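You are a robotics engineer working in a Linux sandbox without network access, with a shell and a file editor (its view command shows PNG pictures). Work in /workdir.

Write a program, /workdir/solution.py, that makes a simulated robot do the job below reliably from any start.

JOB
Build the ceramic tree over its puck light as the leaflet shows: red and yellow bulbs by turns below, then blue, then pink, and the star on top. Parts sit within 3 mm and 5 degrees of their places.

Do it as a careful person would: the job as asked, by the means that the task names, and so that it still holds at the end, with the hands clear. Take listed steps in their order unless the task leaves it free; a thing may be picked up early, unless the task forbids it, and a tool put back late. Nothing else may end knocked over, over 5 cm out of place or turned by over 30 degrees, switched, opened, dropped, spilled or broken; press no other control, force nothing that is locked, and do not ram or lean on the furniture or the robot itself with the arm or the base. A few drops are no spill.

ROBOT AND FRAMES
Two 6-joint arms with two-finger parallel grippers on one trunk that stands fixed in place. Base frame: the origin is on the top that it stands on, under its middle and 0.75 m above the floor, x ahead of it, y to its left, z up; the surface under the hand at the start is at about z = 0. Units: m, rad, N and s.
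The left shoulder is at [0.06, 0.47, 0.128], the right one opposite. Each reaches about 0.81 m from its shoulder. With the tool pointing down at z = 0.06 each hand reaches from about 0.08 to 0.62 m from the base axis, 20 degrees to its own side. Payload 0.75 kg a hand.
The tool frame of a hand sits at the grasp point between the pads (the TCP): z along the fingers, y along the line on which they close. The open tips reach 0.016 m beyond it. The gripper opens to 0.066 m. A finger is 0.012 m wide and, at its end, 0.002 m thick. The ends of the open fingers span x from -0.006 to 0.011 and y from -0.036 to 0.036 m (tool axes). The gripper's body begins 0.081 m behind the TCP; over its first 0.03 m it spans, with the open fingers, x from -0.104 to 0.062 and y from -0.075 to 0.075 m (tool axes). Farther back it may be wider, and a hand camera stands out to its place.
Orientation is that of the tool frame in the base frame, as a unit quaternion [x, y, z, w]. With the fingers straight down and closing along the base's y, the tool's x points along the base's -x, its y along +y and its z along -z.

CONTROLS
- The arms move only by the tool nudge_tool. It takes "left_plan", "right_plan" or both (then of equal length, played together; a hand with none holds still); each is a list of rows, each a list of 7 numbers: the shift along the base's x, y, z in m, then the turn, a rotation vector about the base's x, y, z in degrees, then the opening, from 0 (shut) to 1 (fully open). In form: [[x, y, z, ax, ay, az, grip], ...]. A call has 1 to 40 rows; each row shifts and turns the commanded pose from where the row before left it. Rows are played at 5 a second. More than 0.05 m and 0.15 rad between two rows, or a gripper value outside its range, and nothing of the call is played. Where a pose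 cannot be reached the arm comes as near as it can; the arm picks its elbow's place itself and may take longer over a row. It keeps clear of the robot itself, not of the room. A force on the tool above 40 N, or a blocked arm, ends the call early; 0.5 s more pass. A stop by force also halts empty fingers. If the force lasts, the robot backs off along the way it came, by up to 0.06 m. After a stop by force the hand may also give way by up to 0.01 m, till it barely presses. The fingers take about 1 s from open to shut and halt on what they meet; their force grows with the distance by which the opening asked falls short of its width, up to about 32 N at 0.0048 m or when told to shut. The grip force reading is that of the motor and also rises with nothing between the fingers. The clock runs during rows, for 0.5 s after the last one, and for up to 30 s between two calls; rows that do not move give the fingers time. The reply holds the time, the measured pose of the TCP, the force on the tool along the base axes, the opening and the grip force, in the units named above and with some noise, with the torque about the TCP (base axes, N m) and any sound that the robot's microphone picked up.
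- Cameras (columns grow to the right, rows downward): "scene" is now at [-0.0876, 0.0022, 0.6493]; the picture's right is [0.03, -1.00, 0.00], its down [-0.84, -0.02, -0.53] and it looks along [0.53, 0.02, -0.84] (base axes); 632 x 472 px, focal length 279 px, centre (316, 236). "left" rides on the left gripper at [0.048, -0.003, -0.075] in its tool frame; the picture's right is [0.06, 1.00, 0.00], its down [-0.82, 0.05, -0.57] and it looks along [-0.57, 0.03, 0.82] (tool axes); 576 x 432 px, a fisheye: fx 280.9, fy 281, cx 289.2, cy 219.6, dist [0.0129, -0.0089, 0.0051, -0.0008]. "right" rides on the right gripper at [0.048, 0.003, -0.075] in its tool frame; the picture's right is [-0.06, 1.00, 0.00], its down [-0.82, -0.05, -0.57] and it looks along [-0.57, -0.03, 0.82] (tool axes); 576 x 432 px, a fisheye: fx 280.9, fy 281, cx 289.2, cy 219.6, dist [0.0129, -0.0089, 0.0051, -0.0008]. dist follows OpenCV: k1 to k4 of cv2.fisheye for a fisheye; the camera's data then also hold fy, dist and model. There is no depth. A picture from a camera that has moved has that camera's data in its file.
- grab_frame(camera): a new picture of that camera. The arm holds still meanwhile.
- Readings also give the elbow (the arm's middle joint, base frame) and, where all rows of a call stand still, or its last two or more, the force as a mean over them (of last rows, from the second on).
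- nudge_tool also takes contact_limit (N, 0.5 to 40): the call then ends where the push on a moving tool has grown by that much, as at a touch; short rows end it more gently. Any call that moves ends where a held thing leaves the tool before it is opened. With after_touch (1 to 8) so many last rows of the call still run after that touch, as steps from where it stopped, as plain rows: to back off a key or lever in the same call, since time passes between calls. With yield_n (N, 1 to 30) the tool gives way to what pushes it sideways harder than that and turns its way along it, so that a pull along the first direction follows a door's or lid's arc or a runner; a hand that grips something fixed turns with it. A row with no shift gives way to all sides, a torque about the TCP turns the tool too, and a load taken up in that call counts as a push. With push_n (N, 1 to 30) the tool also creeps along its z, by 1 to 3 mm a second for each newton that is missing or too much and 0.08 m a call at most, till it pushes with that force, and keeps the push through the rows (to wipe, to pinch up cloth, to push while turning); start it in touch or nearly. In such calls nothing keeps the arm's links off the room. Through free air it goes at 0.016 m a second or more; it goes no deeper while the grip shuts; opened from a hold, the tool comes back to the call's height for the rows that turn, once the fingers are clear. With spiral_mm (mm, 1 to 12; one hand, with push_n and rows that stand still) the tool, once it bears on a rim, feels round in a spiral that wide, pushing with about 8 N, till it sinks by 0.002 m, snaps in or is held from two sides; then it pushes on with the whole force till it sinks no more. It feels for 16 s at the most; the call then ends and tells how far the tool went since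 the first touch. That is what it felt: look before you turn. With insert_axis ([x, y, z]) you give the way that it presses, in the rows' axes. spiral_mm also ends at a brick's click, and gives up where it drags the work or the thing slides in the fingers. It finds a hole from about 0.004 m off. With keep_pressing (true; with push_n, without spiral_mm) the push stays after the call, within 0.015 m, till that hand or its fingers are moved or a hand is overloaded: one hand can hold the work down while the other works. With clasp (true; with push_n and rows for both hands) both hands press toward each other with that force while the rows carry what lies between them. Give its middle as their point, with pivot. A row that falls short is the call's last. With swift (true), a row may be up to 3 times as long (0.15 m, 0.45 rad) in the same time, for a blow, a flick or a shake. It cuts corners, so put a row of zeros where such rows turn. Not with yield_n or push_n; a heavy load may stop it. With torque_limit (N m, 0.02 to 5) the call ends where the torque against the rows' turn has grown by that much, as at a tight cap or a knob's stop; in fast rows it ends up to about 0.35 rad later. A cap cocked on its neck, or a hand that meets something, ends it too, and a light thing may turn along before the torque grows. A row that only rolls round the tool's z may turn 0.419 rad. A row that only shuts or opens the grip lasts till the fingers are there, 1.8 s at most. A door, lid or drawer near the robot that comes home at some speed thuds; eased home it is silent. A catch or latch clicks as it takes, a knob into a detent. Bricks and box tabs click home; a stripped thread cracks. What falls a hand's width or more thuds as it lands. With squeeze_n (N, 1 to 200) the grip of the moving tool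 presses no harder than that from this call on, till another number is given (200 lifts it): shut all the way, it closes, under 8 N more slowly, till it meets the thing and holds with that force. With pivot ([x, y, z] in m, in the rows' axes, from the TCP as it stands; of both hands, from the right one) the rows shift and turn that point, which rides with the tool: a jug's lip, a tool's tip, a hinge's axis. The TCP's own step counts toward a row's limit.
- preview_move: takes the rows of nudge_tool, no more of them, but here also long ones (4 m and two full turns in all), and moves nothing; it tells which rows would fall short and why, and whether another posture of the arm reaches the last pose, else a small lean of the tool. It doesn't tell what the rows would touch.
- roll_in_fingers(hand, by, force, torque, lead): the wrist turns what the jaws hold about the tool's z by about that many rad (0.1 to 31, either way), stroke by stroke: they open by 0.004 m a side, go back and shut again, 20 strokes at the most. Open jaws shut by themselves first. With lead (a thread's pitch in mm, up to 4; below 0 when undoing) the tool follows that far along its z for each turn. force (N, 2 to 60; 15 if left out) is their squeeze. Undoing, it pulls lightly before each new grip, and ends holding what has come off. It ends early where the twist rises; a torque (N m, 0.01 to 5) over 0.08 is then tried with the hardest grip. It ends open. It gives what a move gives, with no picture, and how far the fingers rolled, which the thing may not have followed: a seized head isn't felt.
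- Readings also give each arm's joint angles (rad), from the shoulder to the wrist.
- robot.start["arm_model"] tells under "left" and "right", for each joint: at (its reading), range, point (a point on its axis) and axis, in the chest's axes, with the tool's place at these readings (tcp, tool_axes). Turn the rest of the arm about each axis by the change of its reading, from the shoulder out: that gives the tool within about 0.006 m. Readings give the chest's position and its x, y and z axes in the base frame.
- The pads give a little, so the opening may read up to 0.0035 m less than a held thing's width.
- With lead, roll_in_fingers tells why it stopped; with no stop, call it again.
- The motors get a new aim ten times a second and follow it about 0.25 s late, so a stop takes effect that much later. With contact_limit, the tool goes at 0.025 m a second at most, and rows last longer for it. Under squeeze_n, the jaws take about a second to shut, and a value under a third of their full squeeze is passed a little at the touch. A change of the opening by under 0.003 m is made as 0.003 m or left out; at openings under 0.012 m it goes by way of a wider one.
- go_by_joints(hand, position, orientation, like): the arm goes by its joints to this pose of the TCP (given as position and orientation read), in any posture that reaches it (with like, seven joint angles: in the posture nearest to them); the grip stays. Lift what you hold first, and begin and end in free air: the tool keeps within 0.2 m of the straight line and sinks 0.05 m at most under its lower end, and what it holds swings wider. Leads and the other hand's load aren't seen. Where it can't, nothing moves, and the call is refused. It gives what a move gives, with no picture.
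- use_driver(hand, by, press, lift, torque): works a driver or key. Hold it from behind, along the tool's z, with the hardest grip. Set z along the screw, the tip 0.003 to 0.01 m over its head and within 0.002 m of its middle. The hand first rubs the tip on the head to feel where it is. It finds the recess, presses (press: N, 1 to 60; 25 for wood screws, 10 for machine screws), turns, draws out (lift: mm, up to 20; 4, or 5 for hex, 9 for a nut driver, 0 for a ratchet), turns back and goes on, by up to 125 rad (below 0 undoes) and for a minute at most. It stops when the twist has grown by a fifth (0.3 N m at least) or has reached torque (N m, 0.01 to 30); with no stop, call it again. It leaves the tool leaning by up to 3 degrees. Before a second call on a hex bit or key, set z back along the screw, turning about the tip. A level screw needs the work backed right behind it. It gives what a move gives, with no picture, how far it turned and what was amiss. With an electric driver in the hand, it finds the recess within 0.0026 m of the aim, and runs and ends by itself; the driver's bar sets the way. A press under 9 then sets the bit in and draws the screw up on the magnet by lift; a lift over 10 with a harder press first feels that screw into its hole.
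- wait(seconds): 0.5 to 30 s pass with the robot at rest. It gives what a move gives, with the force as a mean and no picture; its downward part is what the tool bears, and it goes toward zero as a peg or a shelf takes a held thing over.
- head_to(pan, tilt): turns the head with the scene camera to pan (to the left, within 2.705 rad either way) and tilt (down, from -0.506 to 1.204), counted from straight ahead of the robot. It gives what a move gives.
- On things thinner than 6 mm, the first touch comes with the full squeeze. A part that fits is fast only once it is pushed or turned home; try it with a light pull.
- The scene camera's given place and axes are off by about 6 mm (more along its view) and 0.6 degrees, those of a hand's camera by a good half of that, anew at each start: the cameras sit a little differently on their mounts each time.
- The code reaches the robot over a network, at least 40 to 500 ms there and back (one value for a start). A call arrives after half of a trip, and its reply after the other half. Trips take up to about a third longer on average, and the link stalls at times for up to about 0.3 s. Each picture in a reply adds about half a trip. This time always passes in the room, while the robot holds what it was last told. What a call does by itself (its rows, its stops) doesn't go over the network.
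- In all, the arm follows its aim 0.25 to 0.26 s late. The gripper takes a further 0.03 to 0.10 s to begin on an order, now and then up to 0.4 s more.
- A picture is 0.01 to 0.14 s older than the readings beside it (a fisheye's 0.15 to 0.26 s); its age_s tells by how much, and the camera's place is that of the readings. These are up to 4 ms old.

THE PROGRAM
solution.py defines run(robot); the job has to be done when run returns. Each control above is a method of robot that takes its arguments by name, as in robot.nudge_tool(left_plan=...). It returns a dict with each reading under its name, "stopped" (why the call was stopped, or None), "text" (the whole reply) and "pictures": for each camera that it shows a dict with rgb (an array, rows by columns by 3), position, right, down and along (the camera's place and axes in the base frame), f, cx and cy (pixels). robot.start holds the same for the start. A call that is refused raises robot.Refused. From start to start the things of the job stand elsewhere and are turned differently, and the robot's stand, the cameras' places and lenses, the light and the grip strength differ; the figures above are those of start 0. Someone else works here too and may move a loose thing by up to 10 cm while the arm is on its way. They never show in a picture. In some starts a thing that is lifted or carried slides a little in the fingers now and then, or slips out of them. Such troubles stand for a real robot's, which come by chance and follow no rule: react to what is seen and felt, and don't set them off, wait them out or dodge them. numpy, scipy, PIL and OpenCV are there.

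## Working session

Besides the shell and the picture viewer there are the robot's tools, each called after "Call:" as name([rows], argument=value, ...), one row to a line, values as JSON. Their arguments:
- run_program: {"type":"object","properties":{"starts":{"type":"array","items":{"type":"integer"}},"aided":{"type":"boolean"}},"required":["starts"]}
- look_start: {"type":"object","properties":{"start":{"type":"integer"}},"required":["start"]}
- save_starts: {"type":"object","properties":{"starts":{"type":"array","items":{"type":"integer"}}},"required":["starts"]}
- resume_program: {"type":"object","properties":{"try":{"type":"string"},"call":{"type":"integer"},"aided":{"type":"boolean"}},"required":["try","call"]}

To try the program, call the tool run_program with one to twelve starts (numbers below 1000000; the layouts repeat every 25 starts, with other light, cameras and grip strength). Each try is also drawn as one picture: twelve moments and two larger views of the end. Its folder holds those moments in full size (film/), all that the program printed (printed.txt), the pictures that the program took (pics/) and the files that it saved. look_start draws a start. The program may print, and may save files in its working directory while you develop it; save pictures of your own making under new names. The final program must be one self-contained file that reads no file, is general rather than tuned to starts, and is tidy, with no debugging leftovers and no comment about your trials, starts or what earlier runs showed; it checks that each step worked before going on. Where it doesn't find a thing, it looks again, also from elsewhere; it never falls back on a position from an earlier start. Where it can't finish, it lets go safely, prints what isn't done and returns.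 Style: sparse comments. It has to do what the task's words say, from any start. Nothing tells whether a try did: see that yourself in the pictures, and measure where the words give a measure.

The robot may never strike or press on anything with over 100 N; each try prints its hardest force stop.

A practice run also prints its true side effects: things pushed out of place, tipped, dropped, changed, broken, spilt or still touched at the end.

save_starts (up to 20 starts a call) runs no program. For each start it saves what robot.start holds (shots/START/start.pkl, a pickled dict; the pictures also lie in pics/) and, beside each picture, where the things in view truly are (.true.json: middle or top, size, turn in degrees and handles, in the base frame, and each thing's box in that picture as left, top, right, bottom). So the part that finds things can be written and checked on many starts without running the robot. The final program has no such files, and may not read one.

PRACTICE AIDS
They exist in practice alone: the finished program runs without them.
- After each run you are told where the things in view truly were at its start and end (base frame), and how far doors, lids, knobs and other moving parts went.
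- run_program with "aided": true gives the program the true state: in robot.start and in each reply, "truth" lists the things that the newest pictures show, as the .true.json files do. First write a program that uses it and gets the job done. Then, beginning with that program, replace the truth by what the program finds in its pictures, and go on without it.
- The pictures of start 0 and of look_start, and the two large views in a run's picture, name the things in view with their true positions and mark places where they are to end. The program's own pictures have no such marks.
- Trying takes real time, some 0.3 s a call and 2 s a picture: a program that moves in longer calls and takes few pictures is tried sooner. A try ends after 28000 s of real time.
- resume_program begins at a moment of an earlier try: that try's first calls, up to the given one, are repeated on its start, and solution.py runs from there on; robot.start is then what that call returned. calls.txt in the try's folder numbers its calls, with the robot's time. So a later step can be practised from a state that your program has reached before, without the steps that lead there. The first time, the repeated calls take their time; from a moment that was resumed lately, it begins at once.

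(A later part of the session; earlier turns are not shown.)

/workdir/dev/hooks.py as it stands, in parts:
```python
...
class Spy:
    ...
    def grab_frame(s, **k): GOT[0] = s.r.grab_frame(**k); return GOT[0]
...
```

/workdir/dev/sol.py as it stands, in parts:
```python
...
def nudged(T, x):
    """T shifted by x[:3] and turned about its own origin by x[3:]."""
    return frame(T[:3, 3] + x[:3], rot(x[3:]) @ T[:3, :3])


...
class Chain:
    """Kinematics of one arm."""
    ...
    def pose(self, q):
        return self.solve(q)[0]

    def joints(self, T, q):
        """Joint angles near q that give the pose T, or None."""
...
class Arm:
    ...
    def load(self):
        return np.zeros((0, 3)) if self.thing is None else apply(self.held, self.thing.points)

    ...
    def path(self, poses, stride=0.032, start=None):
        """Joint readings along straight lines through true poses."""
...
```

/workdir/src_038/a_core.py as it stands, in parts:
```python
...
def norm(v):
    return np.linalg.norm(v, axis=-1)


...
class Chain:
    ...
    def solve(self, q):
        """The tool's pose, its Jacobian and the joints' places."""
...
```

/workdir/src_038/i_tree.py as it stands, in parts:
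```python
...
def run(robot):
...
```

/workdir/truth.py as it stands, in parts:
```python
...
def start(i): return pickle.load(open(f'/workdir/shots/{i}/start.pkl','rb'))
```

```bash
cd /workdir && python3 - <<'E'
import pickle,glob,numpy as np
for p in sorted(glob.glob('shots/*/start.pkl'),key=lambda s:int(s.split('/')[1])):
    s=pickle.load(open(p,'rb'))
    print(p.split('/')[1],'L',s['left_position'],s['left_joint angles'][3],'R',s['right_position'],s['right_joint angles'][3])
E
for d in runs/*; do f=$d/printed.txt; [ -f $f ] && grep -H "blocked" $f | head -2; done | cut -c1-200
```

```text
0 L [0.3968, 0.4697, 0.2987] 1.386 R [0.364, -0.3589, 0.3033] 1.415
1 L [0.2894, 0.0219, 0.2208] 0.728 R [0.3282, -0.2996, 0.2917] 1.485
2 L [0.2905, 0.0055, 0.2203] 0.525 R [0.297, -0.2948, 0.3189] 1.45
3 L [0.3538, 0.0342, 0.2228] 0.38 R [0.3144, -0.3872, 0.2711] 1.73
4 L [0.3534, 0.031, 0.2201] 0.265 R [0.2752, -0.2235, 0.324] 1.307
5 L [0.3438, 0.0849, 0.2207] 0.951 R [0.3146, -0.276, 0.2733] 1.55
6 L [0.2903, -0.002, 0.2227] 0.365 R [0.2836, -0.3084, 0.3529] 1.353
7 L [0.2899, -0.0038, 0.2201] 0.33 R [0.308, -0.2837, 0.3268] 1.36
8 L [0.3433, 0.0878, 0.2577] 0.773 R [0.3729, -0.3136, 0.2232] 1.618
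9 L [0.2887, 0.0325, 0.2681] 0.429 R [0.3084, -0.2828, 0.3408] 1.286
10 L [0.3501, 0.0557, 0.2198] 0.707 R [0.2958, -0.1955, 0.2651] 1.422
11 L [0.3964, 0.4692, 0.2545] 1.562 R [0.3046, -0.3585, 0.2585] 1.775
12 L [0.3509, 0.049, 0.2201] 0.627 R [0.3139, -0.2769, 0.3296] 1.314
13 L [0.2897, -0.0015, 0.2195] 0.394 R [0.3135, -0.2776, 0.2996] 1.45
14 L [0.2902, 0.0097, 0.2204] 0.586 R [0.2781, -0.2197, 0.3112] 1.346
15 L [0.396, 0.4696, 0.2409] 1.611 R [0.3667, -0.4109, 0.246] 1.677
16 L [0.3525, 0.0392, 0.2203] 0.487 R [0.3374, -0.323, 0.3155] 1.398
17 L [0.3966, 0.4701, 0.2716] 1.497 R [0.3167, -0.4372, 0.2766] 1.737
18 L [0.353, 0.0323, 0.22] 0.309 R [0.4154, -0.3411, 0.2227] 1.503
19 L [0.3528, 0.0367, 0.2204] 0.44 R [0.3183, -0.2719, 0.2728] 1.532
20 L [0.2898, 0.0209, 0.2418] 0.545 R [0.3359, -0.2497, 0.2801] 1.396
21 L [0.2893, 0.0204, 0.2198] 0.712 R [0.2753, -0.3149, 0.3286] 1.503
22 L [0.3456, 0.0757, 0.2212] 0.881 R [0.3143, -0.1643, 0.2867] 1.159
23 L [0.3527, 0.0385, 0.2202] 0.473 R [0.3214, -0.2678, 0.2785] 1.491
24 L [0.3503, 0.0534, 0.2202] 0.677 R [0.2779, -0.2199, 0.3017] 1.391
25 L [0.29, 0.0086, 0.2205] 0.572 R [0.3862, -0.3583, 0.2723] 1.461
26 L [0.3529, 0.0363, 0.2208] 0.424 R [0.3333, -0.4107, 0.3089] 1.545
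27 L [0.3528, 0.0371, 0.2204] 0.442 R [0.3573, -0.2806, 0.246] 1.529
28 L [0.2902, 0.0118, 0.2206] 0.616 R [0.3912, -0.3305, 0.2231] 1.58
29 L [0.3965, 0.4707, 0.2546] 1.562 R [0.422, -0.3869, 0.2582] 1.405
77009 L [0.2903, -0.0059, 0.2186] 0.155 R [0.3424, -0.3762, 0.2498] 1.716
runs/012_start4/printed.txt:the right arm was stopped: stopped in row 2 (right hand): the arm was blocked (arm near the robot's body); the commanded pose is now the measured one
runs/026_start23/printed.txt:Trouble: the left arm was stopped: stopped in row 4 (left hand): the arm was blocked; the commanded pose is now the measured one.
runs/026_start23/printed.txt:Trouble: the left arm was stopped: stopped in row 8 (left hand): the arm was blocked; the commanded pose is now the measured one.
runs/028_start23/printed.txt:go 218.6 [299.  -23.3 134.9] 0.703 0.815 [-3.1, 6.9, -3.7] stopped in row 5 (left hand): the arm was blocked; the commanded pose is now the measured one
runs/028_start23/printed.txt:stopped in row 5 (left hand): the arm was blocked; the commanded pose is now the measured one
runs/029_start23/printed.txt:go 2 219.1 [302.  -26.2 132.7] 0.728 0.777 [0.2, -0.5, 1.3] stopped in row 2 (left hand): the arm was blocked; the commanded pose is now the measured one
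runs/041_start77009/printed.txt:Trouble: the left arm was stopped: stopped in row 33 (left hand): the arm was blocked; the commanded pose is now the measured one.
```

View /workdir/runs/041_start77009/film/00_0s.png

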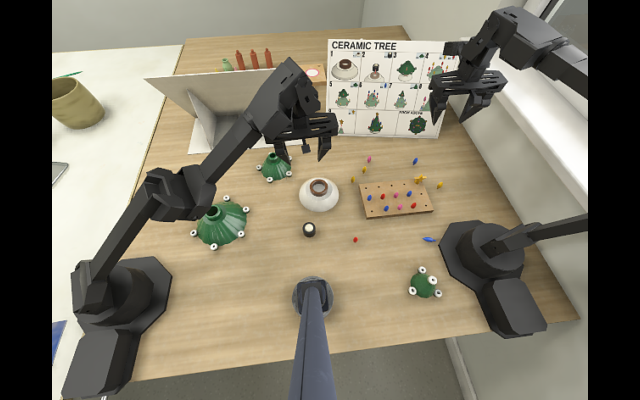

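```bash
cd /workdir && cat > dev/first.py <<'E'
import sys,pickle; sys.path[:0]=['/workdir/dev']
import numpy as np, importlib
S=importlib.import_module('sol')
np.set_printoptions(precision=3,suppress=True,linewidth=170)
class Stop(Exception): pass
class R:
    class Refused(Exception): pass
    def __init__(s,i):
        s.start=pickle.load(open('/workdir/shots/%s/start.pkl'%i,'rb'))
        s.c={k:S.Chain(s.start['arm_model'][k],np.array(s.start['chest position'],float)) for k in('left','right')}
    def preview_move(s,**k): return {'text':'ok'}
    def nudge_tool(s,left_plan=None,right_plan=None,**kw):
        k='left' if left_plan else 'right'; rows=left_plan or right_plan
        q=np.array(s.start[k+'_joint angles'])[S.Chain.JOINTS]; T=s.c[k].pose(q)
        print(k,len(rows),q,T[:3,3])
        for n,r in enumerate(rows):
            T=S.nudged(T,np.r_[r[:3],np.radians(r[3:6])]); q2=s.c[k].joints(T,q)
            print(n+1,np.array(r),T[:3,3],q2)
            if q2 is not None: q=q2
        raise SystemExit
S.run(R(sys.argv[1]))
E
python3 dev/first.py 77009; tail -60 src/i_tree.py
```

```text
left 33 [1.121 0.895 0.155 0.    2.107 1.119] [ 0.29  -0.006  0.219]
1 [ 0.     0.003  0.002 -0.195 -0.016 -0.004  1.   ] [ 0.29  -0.003  0.22 ] [1.118 0.951 0.032 0.001 2.171 1.116]
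2 [ 0.     0.003  0.002 -0.195 -0.016 -0.004  1.   ] [ 0.29  -0.     0.222] [ 1.114  0.978 -0.032  0.003  2.205  1.114]
3 [ 0.     0.003  0.002 -0.195 -0.016 -0.004  1.   ] [0.291 0.003 0.224] [ 1.111  0.998 -0.081  0.005  2.231  1.111]
4 [ 0.     0.003  0.002 -0.195 -0.016 -0.004  1.   ] [0.291 0.005 0.225] [ 1.107  1.013 -0.123  0.006  2.253  1.109]
5 [ 0.     0.003  0.002 -0.195 -0.016 -0.004  1.   ] [0.291 0.008 0.227] [ 1.104  1.027 -0.159  0.008  2.273  1.107]
6 [ 0.     0.003  0.002 -0.195 -0.016 -0.004  1.   ] [0.292 0.011 0.228] [ 1.1    1.038 -0.191  0.01   2.292  1.104]
7 [ 0.     0.003  0.002 -0.195 -0.016 -0.004  1.   ] [0.292 0.014 0.23 ] [ 1.097  1.048 -0.221  0.012  2.308  1.102]
8 [ 0.     0.003  0.002 -0.195 -0.016 -0.004  1.   ] [0.292 0.017 0.231] [ 1.093  1.057 -0.249  0.014  2.324  1.1  ]
9 [ 0.     0.003  0.002 -0.195 -0.016 -0.004  1.   ] [0.293 0.02  0.233] [ 1.089  1.064 -0.274  0.016  2.339  1.098]
10 [ 0.     0.003  0.002 -0.195 -0.016 -0.004  1.   ] [0.293 0.022 0.235] [ 1.086  1.071 -0.298  0.018  2.353  1.096]
11 [ 0.     0.003  0.002 -0.195 -0.016 -0.004  1.   ] [0.293 0.025 0.236] [ 1.082  1.078 -0.321  0.02   2.366  1.094]
12 [ 0.     0.003  0.002 -0.195 -0.016 -0.004  1.   ] [0.294 0.028 0.238] [ 1.078  1.084 -0.343  0.023  2.379  1.092]
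13 [ 0.001  0.008  0.001  0.003 -0.008  0.002  1.   ] [0.295 0.036 0.239] [ 1.069  1.105 -0.4    0.024  2.415  1.084]
14 [ 0.001  0.008  0.001  0.003 -0.008  0.002  1.   ] [0.295 0.043 0.24 ] [ 1.06   1.123 -0.451  0.025  2.448  1.077]
15 [ 0.001  0.008  0.001  0.003 -0.008  0.002  1.   ] [0.296 0.051 0.241] [ 1.051  1.139 -0.499  0.026  2.48   1.069]
16 [ 0.001  0.008  0.001  0.003 -0.008  0.002  1.   ] [0.297 0.059 0.242] [ 1.042  1.153 -0.542  0.027  2.509  1.061]
17 [ 0.002  0.015  0.002  0.01  -0.021  0.003  1.   ] [0.298 0.074 0.244] [ 1.022  1.177 -0.621  0.029  2.565  1.044]
18 [ 0.002  0.015  0.002  0.01  -0.021  0.003  1.   ] [0.3   0.089 0.246] [ 1.002  1.196 -0.691  0.032  2.616  1.027]
19 [ 0.002  0.015  0.002  0.013 -0.027  0.002  1.   ] [0.301 0.104 0.248] [ 0.98   1.211 -0.754  0.035  2.664  1.008]
20 [ 0.002  0.015  0.002  0.013 -0.027  0.002  1.   ] [0.303 0.119 0.25 ] [ 0.957  1.223 -0.811  0.038  2.709  0.989]
21 [ 0.003  0.03   0.004  0.035 -0.066  0.004  1.   ] [0.306 0.15  0.254] [ 0.908  1.239 -0.911  0.046  2.793  0.948]
22 [ 0.003  0.03   0.004  0.045 -0.077  0.003  1.   ] [0.309 0.18  0.258] [ 0.853  1.247 -0.995  0.056  2.87   0.905]
23 [ 0.003  0.03   0.004  0.057 -0.088  0.002  1.   ] [0.312 0.211 0.262] [ 0.792  1.247 -1.064  0.072  2.939  0.86 ]
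24 [ 0.002  0.031  0.004  0.298  0.159 -0.003  1.   ] [0.314 0.242 0.267] [ 0.724  1.241 -1.121  0.103  3.008  0.823]
25 [ 0.003  0.03   0.005  0.066 -0.09   0.001  1.   ] [0.317 0.272 0.272] [ 0.649  1.231 -1.166  0.163  3.064  0.809]
26 [ 0.003  0.03   0.005  0.081 -0.097  0.     1.   ] [0.32  0.302 0.276] [ 0.566  1.218 -1.2    0.379  3.111  0.942]
27 [ 0.003  0.03   0.005  0.096 -0.101 -0.     1.   ] [0.323 0.332 0.281] [ 0.476  1.202 -1.223 -0.772  3.156 -0.299]
28 [ 0.003  0.03   0.005  0.112 -0.103 -0.     1.   ] [0.326 0.362 0.286] [ 0.379  1.184 -1.235 -0.214  3.183  0.163]
29 [ 0.003  0.03   0.005  0.128 -0.101 -0.001  1.   ] [0.329 0.392 0.291] [ 0.277  1.166 -1.237 -0.119  3.202  0.155]
30 [ 0.005  0.03   0.009  0.026 -0.774  0.     1.   ] [0.334 0.422 0.3  ] [ 0.171  1.135 -1.216 -0.099  3.198  0.07 ]
31 [ 0.009  0.03  -0.005  0.358  1.96  -0.003  1.   ] [0.343 0.451 0.295] [ 0.063  1.154 -1.196 -0.074  3.196 -0.014]
32 [0. 0. 0. 0. 0. 0. 1.] [0.343 0.451 0.295] [ 0.063  1.154 -1.196 -0.074  3.196 -0.014]
33 [-0.003 -0.     0.003  0.082 -0.694  0.055  1.   ] [0.34  0.451 0.298] [ 0.066  1.144 -1.201 -0.032  3.198  0.031]
right 5 [ 0.323 -0.197  1.716 -0.002  1.63   0.319] [ 0.343 -0.376  0.25 ]
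1 [-0.002 -0.026  0.022  0.794 -1.465 -0.002  1.   ] [ 0.34  -0.402  0.272] [ 0.235 -0.239  1.682  0.005  1.677  0.232]
2 [-0.002 -0.025  0.016 -0.1   -0.142 -0.039  1.   ] [ 0.339 -0.427  0.289] [ 0.151 -0.253  1.64   0.005  1.732  0.148]
3 [-0.002 -0.025  0.017 -0.129 -0.143 -0.034  1.   ] [ 0.337 -0.451  0.305] [ 0.064 -0.256  1.587  0.004  1.787  0.062]
4 [0. 0. 0. 0. 0. 0. 1.] [ 0.337 -0.451  0.305] [ 0.064 -0.256  1.587  0.004  1.787  0.062]
5 [ 0.002  0.    -0.005 -0.184  0.953 -0.057  1.   ] [ 0.339 -0.451  0.3  ] [ 0.066 -0.242  1.592  0.002  1.784  0.065]
            while self.empty(tier):
                self.attempt(partial(self.fit_bulb, tier))
        built = [tier for tier in self.tiers if tier.where == 'tree']
        for turn in (40, -40):
            view = self.look_at(self.right, built[-1].middle, 0.13, turn, 20)
            for tier in built:
                self.note_turn(view, tier)
                doubtful = [thing for thing in self.fitted(tier) if self.seated(view, thing) is False]
                if not all([self.confirm(thing) for thing in doubtful]):
                    return False
        return self.star.where == 'tree' or self.aligned(built[-1])

    def fit_star(self):
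        if self.star.where != 'tree':
            if not self.star.sure:
                self.find(self.star)
            if not self.fit_ornament(self.star, self.tiers[-1], 3):
                return False
        return self.fit_bulbs()

    # ---- the whole

    def steps(self):
        looks = [self.calibrate_cameras]
        for arm in (self.left, self.right):
            looks += [partial(self.calibrate, arm), partial(self.measure_base, arm)]
        steps = [(None, step) for step in looks + [self.survey_rack, self.survey_bulbs, self.clear_site]]
        steps.append((self.puck.name, self.fit_puck))
        for tier in self.tiers:
            steps += [(tier.name, partial(self.fit_tier, tier)), ('bulbs of the ' + tier.name, self.fit_bulbs)]
        return steps + [(self.star.name, self.fit_star)]

    def attempt(self, step):
        for tried in range(8):
            self.retrying = tried > 0
            try:
                if self.retrying:
                    self.recover()
                self.overview()
                if step():
                    return
            except (Trouble, self.robot.Refused) as trouble:
                print('Trouble: %s.' % trouble)
        raise GiveUp('a step failed again and again')


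def run(robot):
    job = Job(robot)
    steps = job.steps()
    try:
        while steps:
            job.attempt(steps[0][1])
            steps.pop(0)
        print('The tree is built.')
    except GiveUp as reason:
        print('Gave up: %s. Not done: %s.' % (reason, ', '.join(name for name, _ in steps if name)))
    finally:
        for action in (job.recover, partial(job.park, job.right), partial(job.park, job.left)):
            with suppress(Trouble):
                action()
```

```bash
cd /workdir && cp solution.py final_041.py && cat > solution.py <<'E'
def run(robot):
    print(robot.start['text'][:1500])
    robot.grab_frame(camera='scene')
E
```

```text
(no output)
```

Call:
resume_program(try="041_start77009", call=1)

```text
start 77009: the program ran to its end; ended at 9 s after 1 calls; force stops 0; side effects: none; picture: runs/043_start77009/film.png
truly, at the start (base frame, m): puck light middle [0.186, -0.008, 0.018], turned 96.0 degrees; large tree tier middle [0.247, 0.252, 0.038], turned 82.0 degrees; red peg bulb middle [0.223, -0.327, 0.026], turned -90.0 degrees; yellow peg bulb middle [0.289, -0.438, 0.019], turned 73.0 degrees; red peg bulb middle [0.139, -0.134, 0.019], turned -75.0 degrees; yellow peg bulb middle [0.379, -0.211, 0.019], turned 136.0 degrees; red peg bulb middle [0.265, -0.243, 0.026], turned -90.0 degrees; yellow peg bulb middle [0.345, -0.165, 0.019], turned 24.0 degrees; medium tree tier middle [0.44, 0.086, 0.034], turned -75.0 degrees; blue peg bulb middle [0.223, -0.243, 0.026], turned -90.0 degrees; blue peg bulb middle [0.265, -0.327, 0.026], turned -90.0 degrees; blue peg bulb middle [0.394, -0.392, 0.019], turned 137.0 degrees; blue peg bulb middle [0.265, -0.201, 0.026], turned -90.0 degrees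; blue peg bulb middle [0.12, -0.347, 0.006], turned 163.0 degrees; small tree tier middle [-0.003, -0.293, 0.034], turned 138.0 degrees; pink peg bulb middle [0.422, -0.237, 0.019], turned -54.0 degrees
truly, at the end (base frame, m): puck light middle [0.186, -0.008, 0.018], turned 96.0 degrees; large tree tier middle [0.247, 0.252, 0.038], turned 82.0 degrees; red peg bulb middle [0.223, -0.327, 0.026], turned -90.0 degrees; yellow peg bulb middle [0.289, -0.438, 0.019], turned 73.0 degrees; red peg bulb middle [0.139, -0.134, 0.019], turned -75.0 degrees; yellow peg bulb middle [0.379, -0.211, 0.019], turned 136.0 degrees; red peg bulb middle [0.265, -0.243, 0.026], turned -90.0 degrees; yellow peg bulb middle [0.345, -0.165, 0.019], turned 24.0 degrees; medium tree tier middle [0.44, 0.086, 0.034], turned -75.0 degrees; blue peg bulb middle [0.223, -0.243, 0.026], turned -90.0 degrees; blue peg bulb middle [0.265, -0.327, 0.026], turned -90.0 degrees; blue peg bulb middle [0.394, -0.392, 0.019], turned 137.0 degrees; blue peg bulb middle [0.265, -0.201, 0.026], turned -90.0 degrees; blue peg bulb middle [0.12, -0.347, 0.006], turned 163.0 degrees; small tree tier middle [-0.003, -0.293, 0.034], turned 138.0 degrees; pink peg bulb middle [0.422, -0.237, 0.019], turned -54.0 degrees
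time: 7.9
left_position: [0.3767, 0.0765, 0.2576]
left_orientation: [-0.002, 1.0, -0.002, -0.015]
left_wrist_force: [4.2, -5.1, 4.3]
left_wrist_torque: [-0.26, -0.24, 0.02]
left_gripper_width: 0.066
left_gripper_force: 0.0
left_joint angles: [0.883, 0.834, 0.0, 0.126, 0.031, 2.196, 0.902]
left_elbow: [0.2273, 0.267, 0.2848]
right_position: [0.3426, -0.3761, 0.2493]
right_orientation: [-0.001, 1.0, -0.002, -0.003]
right_wrist_force: [1.0, 1.2, 0.3]
right_wrist_torque: [0.0, 0.05, -0.02]
right_gripper_width: 0.066
right_gripper_force: 0.1
right_joint angles: [0.323, -0.197, 0.0, 1.717, -0.002, 1.628, 0.319]
right_elbow: [0.0591, -0.4701, 0.4338]
left joints allow a turn about the tool's z of: [3.84, -2.094]
chest position: [-0.0001, 0.0, 0.1281]
chest axes: [[1.0, 0.0, 0.0], [0.0, 1.0, 0.0], [0.0, 0.0, 1.0]]
head pan, tilt: [-0.117, 1.037]
stops so far: 1
stopped in row 33 (left hand): the arm was blocked; the commanded pose is now the measured one
```

```bash
cd /workdir && cp final_041.py solution.py && grep -n "class Chain" -A75 src/a_core.py src/b_calib.py | cut -d- -f3- | head -110; python3 - <<'E'
import sys,pickle; sys.path[:0]=['/workdir/dev']
import numpy as np, sol as S
s=pickle.load(open('/workdir/shots/77009/start.pkl','rb'))
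for j in s['arm_model']['left']['joints'] if 'joints' in s['arm_model']['left'] else []: print(j)
c=S.Chain(s['arm_model']['left'],np.array(s['chest position'],float))
q=np.array(s['left_joint angles'])[S.Chain.JOINTS]
for e in np.arange(0,0.6,0.04):
    q[2]=e; T,J,jo=c.solve(q); print(round(e,2), round(np.linalg.det(J),5), round(np.linalg.norm(jo[4]-jo[1]),4))
E
```

```text
src/a_core.py:118:class Chain:
    """Kinematics of one arm."""
    JOINTS = [0, 1, 3, 4, 5, 6]

    def __init__(self, model, chest):
        self.zero = np.array(model['at'])[self.JOINTS]
        self.range = np.array(model['range'])[self.JOINTS]
        self.points = np.array(model['point'])[self.JOINTS] + chest
        self.axes = unit(np.array(model['axis'])[self.JOINTS])
        axes = Rotation.from_matrix(np.array(model['tool_axes']).T).as_matrix()
        self.tool = frame(np.array(model['tcp']) + chest, axes)
        self.shoulder = self.points[1]

    def solve(self, q):
        """The tool's pose, its Jacobian and the joints' places."""
        R, t = np.eye(3), np.zeros(3)
        axes, points = np.empty((6, 3)), np.empty((6, 3))
        for i in range(6):
            axes[i], points[i] = R @ self.axes[i], R @ self.points[i] + t
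            R = R @ rot(self.axes[i] * (q[i] - self.zero[i]))
            t = points[i] - R @ self.points[i]
        T = frame(t, R) @ self.tool
        return T, np.vstack([np.cross(axes, T[:3, 3] - points).T, axes.T]), points

    def pose(self, q):
        return self.solve(q)[0]

    def joints(self, T, q):
        """Joint angles near q that give the pose T, or None."""
        for _ in range(25):
            now, J, _ = self.solve(q)
            e = np.r_[T[:3, 3] - now[:3, 3], cv2.Rodrigues(T[:3, :3] @ now[:3, :3].T)[0].ravel()]
            if np.abs(e).max() < 2e-5:
                return q
            d = np.linalg.solve(J.T @ J + 1e-6 * np.eye(6), J.T @ e)
            q = q + d * min(1.0, 0.4 / np.abs(d).max())
        return None

    def posture(self, T, stretch):
        """The elbow-up joint angles for the pose T, or None."""
        upper, fore = norm(self.points[2] - self.shoulder), norm(self.points[4] - self.points[2])
        reach = T[:3, 3] - norm(self.tool[:3, 3] - self.points[4]) * T[:3, 2] - self.shoulder
        span = norm(reach)
        if not 0.09 < span < stretch * (upper + fore) or norm(reach[:2]) < 0.07:
            return None
        bend = np.arccos(span / (upper + fore))
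        q = np.array([np.sign(self.axes[0, 2]) * np.arctan2(reach[1], reach[0]),
                      np.pi / 2 - np.arctan2(reach[2], norm(reach[:2])) - bend, 2 * bend, 0, 0, 0])
        for joint, column in ((4, 2), (3, 2), (5, 0)):
            now, J, _ = self.solve(q)
            axis, a, b = J[3:, joint], now[:3, column], T[:3, column]
            if joint == 4:
                q[4] = np.arccos(np.clip(J[3:, 3] @ b * np.sign(J[3:, 3] @ a), -1, 1))
            else:
                q[joint] = np.arctan2(np.cross(a, b) @ axis, a @ b - (a @ axis) * (b @ axis))
        return self.joints(T, q)

    def margin(self, q):
        return min((q - self.range[:, 0]).min(), (self.range[:, 1] - q).min())


# ---------------------------------------------------------------- pictures

class View:
    """A picture with the pose of its camera."""

    def __init__(self, picture, T=None):
        self.rgb = picture['rgb']
        self.focal = np.array([picture['f'], picture.get('fy', picture['f'])])
        self.centre = np.array([picture['cx'], picture['cy']])
        self.dist = np.array(picture['dist']) if picture.get('model') == 'fisheye' else None
        axes = np.array([picture['right'], picture['down'], picture['along']]).T
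        self.T = frame(picture['position'], Rotation.from_matrix(axes).as_matrix()) if T is None else T

    @property
    def eye(self):
0.0 -0.00775 0.603
0.04 -0.00627 0.604
0.08 -0.00473 0.6049
0.12 -0.00314 0.6054
0.16 -0.0015 0.6058
0.2 0.00018 0.6059
0.24 0.0019 0.6057
0.28 0.00364 0.6053
0.32 0.0054 0.6047
0.36 0.00718 0.6038
0.4 0.00896 0.6027
0.44 0.01074 0.6014
0.48 0.01251 0.5998
0.52 0.01427 0.5979
0.56 0.016 0.5959
```

```bash
cd /workdir && sed -n 1,60p src/i_tree.py; grep -n "def overview" -B2 -A25 src/*.py | cut -d- -f3-; grep -n "def recover" -A45 src/*.py | cut -d- -f3-
```

```text
# ---------------------------------------------------------------- the job

CROWN = 0.135


class Job(Builder):
    """The steps of the job. Each tells whether it is done, and may be tried again."""
    retrying = False

    # ---- getting ready

    def overview(self):
        """Finds the rough places of the parts whose places are not known."""
        views = self.wide_views()
        while any(thing.T is None for thing in self.parts):
            view = next(views, None)
            if view is None:
                raise GiveUp('not found: ' + ', '.join(thing.name for thing in self.parts if thing.T is None))
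            first = view.dist is None and not self.things
            self.spot(view)
            if first:
                self.cards = spot_cards(view, classes(view))
                self.landmarks = [(thing, thing.place) for thing in (self.base, self.rack) if thing.T is not None]

    def calibrate_cameras(self):
        for arm in (self.left, self.right):
            picture = self.robot.start['pictures'][arm.side]
            for _ in range(3):
                found = locate_camera(picture, arm.nominal_mount, arm.width)
                if found:
                    self.calibration.add_prior(arm.index[6:], *found)
                    break
                self.travel(arm, tool_pose(arm.place * [0.8, 0.8, 1], 0.0))
                picture = self.robot.grab_frame(camera=arm.side)['pictures'][arm.side]
        return True

    def study(self, arm, thing, height, distance, wanted, sides):
        """Looks at a part from several sides. Tells whether it was seen."""
        seen = 0
        for turn, pitch in sides:
            if self.sight(self.look_at(arm, apply(thing.T, height * UP), distance, turn, pitch), thing):
                seen += 1
            else:
                self.find(thing)
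            if seen == wanted:
                break
        return seen > 0

    def calibrate(self, arm):
        tier = min(self.tiers, key=lambda t: norm(t.place - arm.chain.shoulder) - 2 * t.radius)
        sides = (0, 0), (70, 10), (-70, 10), (0, 30), (40, 0), (-40, 20), (110, 0), (-110, 0)
        return self.study(arm, tier, 0.035, 0.09 + 0.6 * tier.radius, 4, sides)

    def measure_base(self, arm):
        if self.calibration.links(arm, self.base.body):
            return True
        return self.study(arm, self.base, COLLAR_TOP[0, 2], 0.07, 2, ((0, 10), (60, 20), (-60, 20), (0, 30), (100, 0)))

    # ---- getting ready

src/i_tree.py:14:    def overview(self):
        """Finds the rough places of the parts whose places are not known."""
        views = self.wide_views()
        while any(thing.T is None for thing in self.parts):
            view = next(views, None)
            if view is None:
                raise GiveUp('not found: ' + ', '.join(thing.name for thing in self.parts if thing.T is None))
            first = view.dist is None and not self.things
            self.spot(view)
            if first:
                self.cards = spot_cards(view, classes(view))
                self.landmarks = [(thing, thing.place) for thing in (self.base, self.rack) if thing.T is not None]

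    def calibrate_cameras(self):
        for arm in (self.left, self.right):
            picture = self.robot.start['pictures'][arm.side]
            for _ in range(3):
                found = locate_camera(picture, arm.nominal_mount, arm.width)
                if found:
                    self.calibration.add_prior(arm.index[6:], *found)
                    break
                self.travel(arm, tool_pose(arm.place * [0.8, 0.8, 1], 0.0))
                picture = self.robot.grab_frame(camera=arm.side)['pictures'][arm.side]
        return True

    def study(self, arm, thing, height, distance, wanted, sides):
src/h_job.py:287:    def recover(self):
        """Leaves both hands empty and clear after a mishap."""
        for arm in (self.left, self.right):
            thing = arm.thing
            if thing is not None:
                arm.grip(0)
                if arm.width < thing.width - 0.004:
                    thing.put(self.landing(thing, arm.T @ arm.held))
                    arm.hold(None)
                    arm.grip(PLAY)
            if self.room().clearance(apply(arm.T, np.vstack([hand_points(arm.width), arm.load]))) < 0.01:
                arm.move(self.lifted(arm, arm.T, arm.place[2] + RISE), stride=0.01, free=False)
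            if arm.thing is not None:
                for place in self.free_places(arm, norm(thing.points[:, :2]).max())[:40]:
                    # The star is let go aslant, so that it comes to lie on its face.
                    slant = frame(R=rot([0, 25 * DEG * (thing is self.star), 0]))
                    poses = [upright(place, a) @ slant for a in np.arange(0, thing.symmetry, 2 * SPIN)]
                    if isinstance(thing, Ornament):
                        poses += [thing.laid(place, arm.azimuth(place) + a) for a in (np.pi, 0)]
                    if any(self.set_down(arm, T) for T in poses):
                        break
```

Call:
save_starts(starts=[200,201,202,203,204,205,206,207,208,209,210,211,212,213,214,215,216,217,218,219])

```text
shots/200: start.pkl, pics/000_scene.true.json, pics/000_right.true.json, pics/000_left.true.json
shots/201: start.pkl, pics/000_scene.true.json, pics/000_right.true.json, pics/000_left.true.json
shots/202: start.pkl, pics/000_scene.true.json, pics/000_right.true.json, pics/000_left.true.json
shots/203: start.pkl, pics/000_scene.true.json, pics/000_right.true.json, pics/000_left.true.json
shots/204: start.pkl, pics/000_scene.true.json, pics/000_right.true.json, pics/000_left.true.json
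shots/205: start.pkl, pics/000_scene.true.json, pics/000_right.true.json, pics/000_left.true.json
shots/206: start.pkl, pics/000_scene.true.json, pics/000_right.true.json, pics/000_left.true.json
shots/207: start.pkl, pics/000_scene.true.json, pics/000_right.true.json, pics/000_left.true.json
shots/208: start.pkl, pics/000_scene.true.json, pics/000_right.true.json, pics/000_left.true.json
shots/209: start.pkl, pics/000_scene.true.json, pics/000_right.true.json, pics/000_left.true.json
shots/210: start.pkl, pics/000_scene.true.json, pics/000_right.true.json, pics/000_left.true.json
shots/211: start.pkl, pics/000_scene.true.json, pics/000_right.true.json, pics/000_left.true.json
shots/212: start.pkl, pics/000_scene.true.json, pics/000_right.true.json, pics/000_left.true.json
shots/213: start.pkl, pics/000_scene.true.json, pics/000_right.true.json, pics/000_left.true.json
shots/214: start.pkl, pics/000_scene.true.json, pics/000_right.true.json, pics/000_left.true.json
shots/215: start.pkl, pics/000_scene.true.json, pics/000_right.true.json, pics/000_left.true.json
shots/216: start.pkl, pics/000_scene.true.json, pics/000_right.true.json, pics/000_left.true.json
shots/217: start.pkl, pics/000_scene.true.json, pics/000_right.true.json, pics/000_left.true.json
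shots/218: start.pkl, pics/000_scene.true.json, pics/000_right.true.json, pics/000_left.true.json
shots/219: start.pkl, pics/000_scene.true.json, pics/000_right.true.json, pics/000_left.true.json
```

Call:
save_starts(starts=[220,221,222,223,224,225,226,227,228,229,230,231,232,233,234,235,236,237,238,239])

```text
shots/220: start.pkl, pics/000_scene.true.json, pics/000_right.true.json, pics/000_left.true.json
shots/221: start.pkl, pics/000_scene.true.json, pics/000_right.true.json, pics/000_left.true.json
shots/222: start.pkl, pics/000_scene.true.json, pics/000_right.true.json, pics/000_left.true.json
shots/223: start.pkl, pics/000_scene.true.json, pics/000_right.true.json, pics/000_left.true.json
shots/224: start.pkl, pics/000_scene.true.json, pics/000_right.true.json, pics/000_left.true.json
shots/225: start.pkl, pics/000_scene.true.json, pics/000_right.true.json, pics/000_left.true.json
shots/226: start.pkl, pics/000_scene.true.json, pics/000_right.true.json, pics/000_left.true.json
shots/227: start.pkl, pics/000_scene.true.json, pics/000_right.true.json, pics/000_left.true.json
shots/228: start.pkl, pics/000_scene.true.json, pics/000_right.true.json, pics/000_left.true.json
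shots/229: start.pkl, pics/000_scene.true.json, pics/000_right.true.json, pics/000_left.true.json
shots/230: start.pkl, pics/000_scene.true.json, pics/000_right.true.json, pics/000_left.true.json
shots/231: start.pkl, pics/000_scene.true.json, pics/000_right.true.json, pics/000_left.true.json
shots/232: start.pkl, pics/000_scene.true.json, pics/000_right.true.json, pics/000_left.true.json
shots/233: start.pkl, pics/000_scene.true.json, pics/000_right.true.json, pics/000_left.true.json
shots/234: start.pkl, pics/000_scene.true.json, pics/000_right.true.json, pics/000_left.true.json
shots/235: start.pkl, pics/000_scene.true.json, pics/000_right.true.json, pics/000_left.true.json
shots/236: start.pkl, pics/000_scene.true.json, pics/000_right.true.json, pics/000_left.true.json
shots/237: start.pkl, pics/000_scene.true.json, pics/000_right.true.json, pics/000_left.true.json
shots/238: start.pkl, pics/000_scene.true.json, pics/000_right.true.json, pics/000_left.true.json
shots/239: start.pkl, pics/000_scene.true.json, pics/000_right.true.json, pics/000_left.true.json
```

```bash
cd /workdir && python3 - <<'E'
import pickle,glob,numpy as np
L=[]
for p in glob.glob('shots/*/start.pkl'):
    s=pickle.load(open(p,'rb'))
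    L.append((min(s['left_joint angles'][3],s['right_joint angles'][3]),p.split('/')[1],s['left_position'],s['right_joint angles'][3]))
for l in sorted(L)[:22]: print(l)
print(len(L), min(l[3] for l in L))
print(s['arm_model']['left']['range'])
E
```

```text
(0.155, '77009', [0.2903, -0.0059, 0.2186], 1.716)
(0.232, '232', [0.2901, -0.0057, 0.2197], 1.693)
(0.265, '4', [0.3534, 0.031, 0.2201], 1.307)
(0.29, '239', [0.2914, -0.006, 0.2062], 1.642)
(0.309, '18', [0.353, 0.0323, 0.22], 1.503)
(0.33, '7', [0.2899, -0.0038, 0.2201], 1.36)
(0.365, '6', [0.2903, -0.002, 0.2227], 1.353)
(0.367, '224', [0.3527, 0.0337, 0.22], 1.623)
(0.38, '3', [0.3538, 0.0342, 0.2228], 1.73)
(0.384, '204', [0.2903, -0.0019, 0.2204], 1.66)
(0.393, '229', [0.3529, 0.0347, 0.2201], 1.632)
(0.394, '13', [0.2897, -0.0015, 0.2195], 1.45)
(0.414, '227', [0.3532, 0.0358, 0.2207], 1.475)
(0.422, '226', [0.353, 0.0361, 0.2206], 1.628)
(0.424, '26', [0.3529, 0.0363, 0.2208], 1.545)
(0.429, '9', [0.2887, 0.0325, 0.2681], 1.286)
(0.438, '200', [0.2902, 0.0004, 0.2208], 1.386)
(0.44, '19', [0.3528, 0.0367, 0.2204], 1.532)
(0.442, '27', [0.3528, 0.0371, 0.2204], 1.529)
(0.473, '23', [0.3527, 0.0385, 0.2202], 1.491)
(0.487, '16', [0.3525, 0.0392, 0.2203], 1.398)
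(0.49, '207', [0.3525, 0.0395, 0.2204], 1.452)
71 1.159
[[-3.05433, 3.05433], [-1.81514, 1.22173], [0.0, 0.0], [0.03491, 3.10669], [-3.05433, 3.05433], [-1.8326, 2.19911], [-3.05433, 3.05433]]
```

```bash
cd /workdir && sed -n 136,290p src/i_tree.py; cat runs/041_start900014/printed.txt; cat build.sh mk.sh; ls dev
```

```text
    def fit_puck(self):
        if not self.check_base():
            return False
        if not self.puck.sure:
            self.find(self.puck)
        if not self.sight(self.install(self.puck), self.puck):
            self.find(self.puck)
        done = norm(self.puck.place - self.goal(self.puck)[:3, 3]) < 0.003
        self.base.where = self.puck.where = 'tree' if done else 'table'
        return done

    def askew(self, tier):
        return wrap(yaw_of(tier.T) - yaw_of(self.goal(tier)), tier.symmetry)

    def fit_tier(self, tier):
        if tier.where != 'tree':
            self.find(tier)
            if tier is self.tiers[0] and tier.place[2] < 0.01 and not self.check_base():
                return False
            self.sight(self.install(tier), tier)
        seen = 0
        for turn in (0, 70, -70, 35, -35):
            seen += self.sight(self.look_at(self.right, tier.middle, 0.08 + 0.6 * tier.radius, turn, 10), tier)
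            if seen == 3:
                break
        miss = norm(tier.place - self.goal(tier)[:3, 3])
        if tier.sure and miss < 0.003 and max(tilt_of(tier.T), abs(self.askew(tier))) < 3 * DEG:
            return True
        tier.where = 'table'
        return False

    # ---- the bulbs and the star

    def empty(self, tier):
        taken = [thing.socket[1] for thing in self.fitted(tier)]
        return [k for k in range(len(tier.colours)) if tier.where == 'tree' and k not in taken]

    def seated(self, view, thing):
        """True if a bulb or the star is seen in its socket, False if the socket is seen empty, else None."""
        if self.open_socket(view, *thing.socket, 0.002) is not None:
            return False
        freedom = freedoms((2, 2, 0), (0, 0, 5 if thing is self.star else 0))
        quality, T = measure_coloured(view, thing, thing.T, 0.003, freedom)
        miss = norm(difference(T, thing.T) * [1, 1, 1, 0, 0, 0.05])
        return True if miss < 0.003 and quality > thing.least_quality - 0.05 else None

    def confirm(self, thing, view=None):
        """Checks that a bulb or the star sits in its socket, from other sides while there is doubt."""
        tier = thing.socket[0]
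        looks = (self.look_at(self.right, thing.middle, 0.07, turn, 10) for turn in (0, 60, -60, 110, -110))
        for view in itertools.chain([view] if view else [], looks):
            self.note_turn(view, tier)
            verdict = self.seated(view, thing)
            if verdict is not None:
                break
        if not verdict:
            thing.put(self.landing(thing, shifted(thing.T, 0.04 * unit(thing.place - tier.place))))
        return bool(verdict)

    def turns_up(self, tier, k):
        """Whether a missing bulb has dropped into the socket k."""
        bulb = Bulb(tier.colours[k])
        bulb.socket = tier, k
        bulb.put(tier.seat(k), True, 'tree')
        if self.confirm(bulb):
            self.bulbs.append(bulb)
        return bulb in self.bulbs

    def fit_ornament(self, thing, tier, socket):
        thing.socket = tier, socket
        cost = self.plan(thing, self.goal(thing))[0]
        if cost > 6 and thing.lying and not self.handy(thing, thing.T):
            self.lay_elsewhere(thing)
        elif cost > 12 and thing is not self.star:
            self.stand_elsewhere(thing)
        else:
            return self.confirm(thing, self.install(thing))
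        return False

    def fit_bulb(self, tier):
        """Awkward bulbs go first, into the sockets that suit them; the others fill the far sockets first."""
        colours = [tier.colours[k] for k in self.empty(tier)]
        if not colours:
            return True
        colour = max(sorted(colours), key=colours.count)
        goals = {k: tier.seat(k) for k in self.empty(tier) if tier.colours[k] == colour}
        self.inspect_bulbs()
        if len(self.loose(colour)) < len(goals) and any(self.turns_up(tier, k) for k in goals):
            return True
        self.find_bulbs(colour, len(goals))
        bulbs = sorted(self.loose(colour), key=lambda b: (not b.lying, norm(b.place - self.base.place)))
        if not bulbs:
            raise GiveUp('a %s bulb was not found' % colour)
        for bulb in bulbs:
            if bulb.lying or self.right.near(bulb.place, -0.02):
                cost, socket = min((self.plan(bulb, goal)[0], k) for k, goal in goals.items())
                if bulb.lying or cost < np.inf:
                    return self.fit_ornament(bulb, tier, socket)
        socket = max(goals, key=lambda k: norm(goals[k][:3, 3] - self.right.chain.shoulder))
        return self.fit_ornament(min(bulbs, key=lambda bulb: max(self.plan(bulb, goals[socket])[0], 3)), tier, socket)

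    def aligned(self, tier):
        """Whether a tier may stay as it is. If fitting its bulbs has turned it, it is turned back."""
        askew, limit = self.askew(tier), max(2.8 * DEG - abs(yaw_of(self.goal(tier))), 1.6 * DEG)
        if abs(askew) < limit or tier.twists > 2:
            return True
        tier.twists += 1
        self.twist(tier, -askew)
        return False

    def fit_bulbs(self):
        """Fills all sockets of the tree as far as it is built, and looks it over."""
        for tier in self.tiers:
            while self.empty(tier):
                self.attempt(partial(self.fit_bulb, tier))
        built = [tier for tier in self.tiers if tier.where == 'tree']
        for turn in (40, -40):
            view = self.look_at(self.right, built[-1].middle, 0.13, turn, 20)
            for tier in built:
                self.note_turn(view, tier)
                doubtful = [thing for thing in self.fitted(tier) if self.seated(view, thing) is False]
                if not all([self.confirm(thing) for thing in doubtful]):
                    return False
        return self.star.where == 'tree' or self.aligned(built[-1])

    def fit_star(self):
        if self.star.where != 'tree':
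            if not self.star.sure:
                self.find(self.star)
            if not self.fit_ornament(self.star, self.tiers[-1], 3):
                return False
        return self.fit_bulbs()

    # ---- the whole

    def steps(self):
        looks = [self.calibrate_cameras]
        for arm in (self.left, self.right):
            looks += [partial(self.calibrate, arm), partial(self.measure_base, arm)]
        steps = [(None, step) for step in looks + [self.survey_rack, self.survey_bulbs, self.clear_site]]
        steps.append((self.puck.name, self.fit_puck))
        for tier in self.tiers:
            steps += [(tier.name, partial(self.fit_tier, tier)), ('bulbs of the ' + tier.name, self.fit_bulbs)]
        return steps + [(self.star.name, self.fit_star)]

    def attempt(self, step):
        for tried in range(8):
            self.retrying = tried > 0
            try:
                if self.retrying:
                    self.recover()
                self.overview()
                if step():
                    return
            except (Trouble, self.robot.Refused) as trouble:
Trouble: the puck light was not caught.
Trouble: the left arm was stopped: stopped in row 6 (left hand): the held thing left the tool; the commanded pose is now the measured one.
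The tree is built.
#!/bin/sh
cd /workdir && cat src/*.py > dev/sol.py && python3 -c "import ast;ast.parse(open('/workdir/dev/sol.py').read())"
#!/bin/sh
# mk.sh file... : solution.py = sources + dev hooks + the given files
cd /workdir && ./build.sh && cat dev/sol.py dev/hooks.py "$@" > solution.py && python3 -c "import ast;ast.parse(open('/workdir/solution.py').read())"
ba1.py
ba2.py
cal1.py
cal2.py
cal3.py
cal_small.pkl
cam.py
dbg_travel.py
drop.py
dry.py
dry2.py
e1.py
e2.py
e3.py
e80.py
e81.py
e82.py
ed.py
ends.py
exp1.py
exp2.py
exp3.py
exp5.py
exp6.py
exp7.py
exp8.py
fing.py
first.py
full.py
h.py
hooks.py
hover.pkl
kin.py
lib0.py
m1.py
obs.pkl
p1.py
p2.py
p3.py
p4.py
p5.py
p6.py
r23.py
shape.py
shape2.py
shape3.py
short.py
sol.py
sol_before_tidy.py
st.py
stars.pkl
t1.py
t10.py
t11.py
t12.py
t13.py
t2.py
t20.py
t21.py
t3.py
t30.py
t31.py
t32.py
t33.py
t34.py
t35.py
t36.py
t37.py
t38.py
t39.py
t4.py
t40.py
t41.py
t42.py
t43.py
t44.py
t45.py
t46.py
t47.py
t48.py
t49.py
t5.py
t50.py
t51.py
t52.py
t53.py
t54.py
t55.py
t56.py
t57.py
t58.py
t59.py
t6.py
t60.py
t61.py
t62.py
t7.py
t70.py
t71.py
t8.py
t9.py
vv.py
x1.py
z1.py
```

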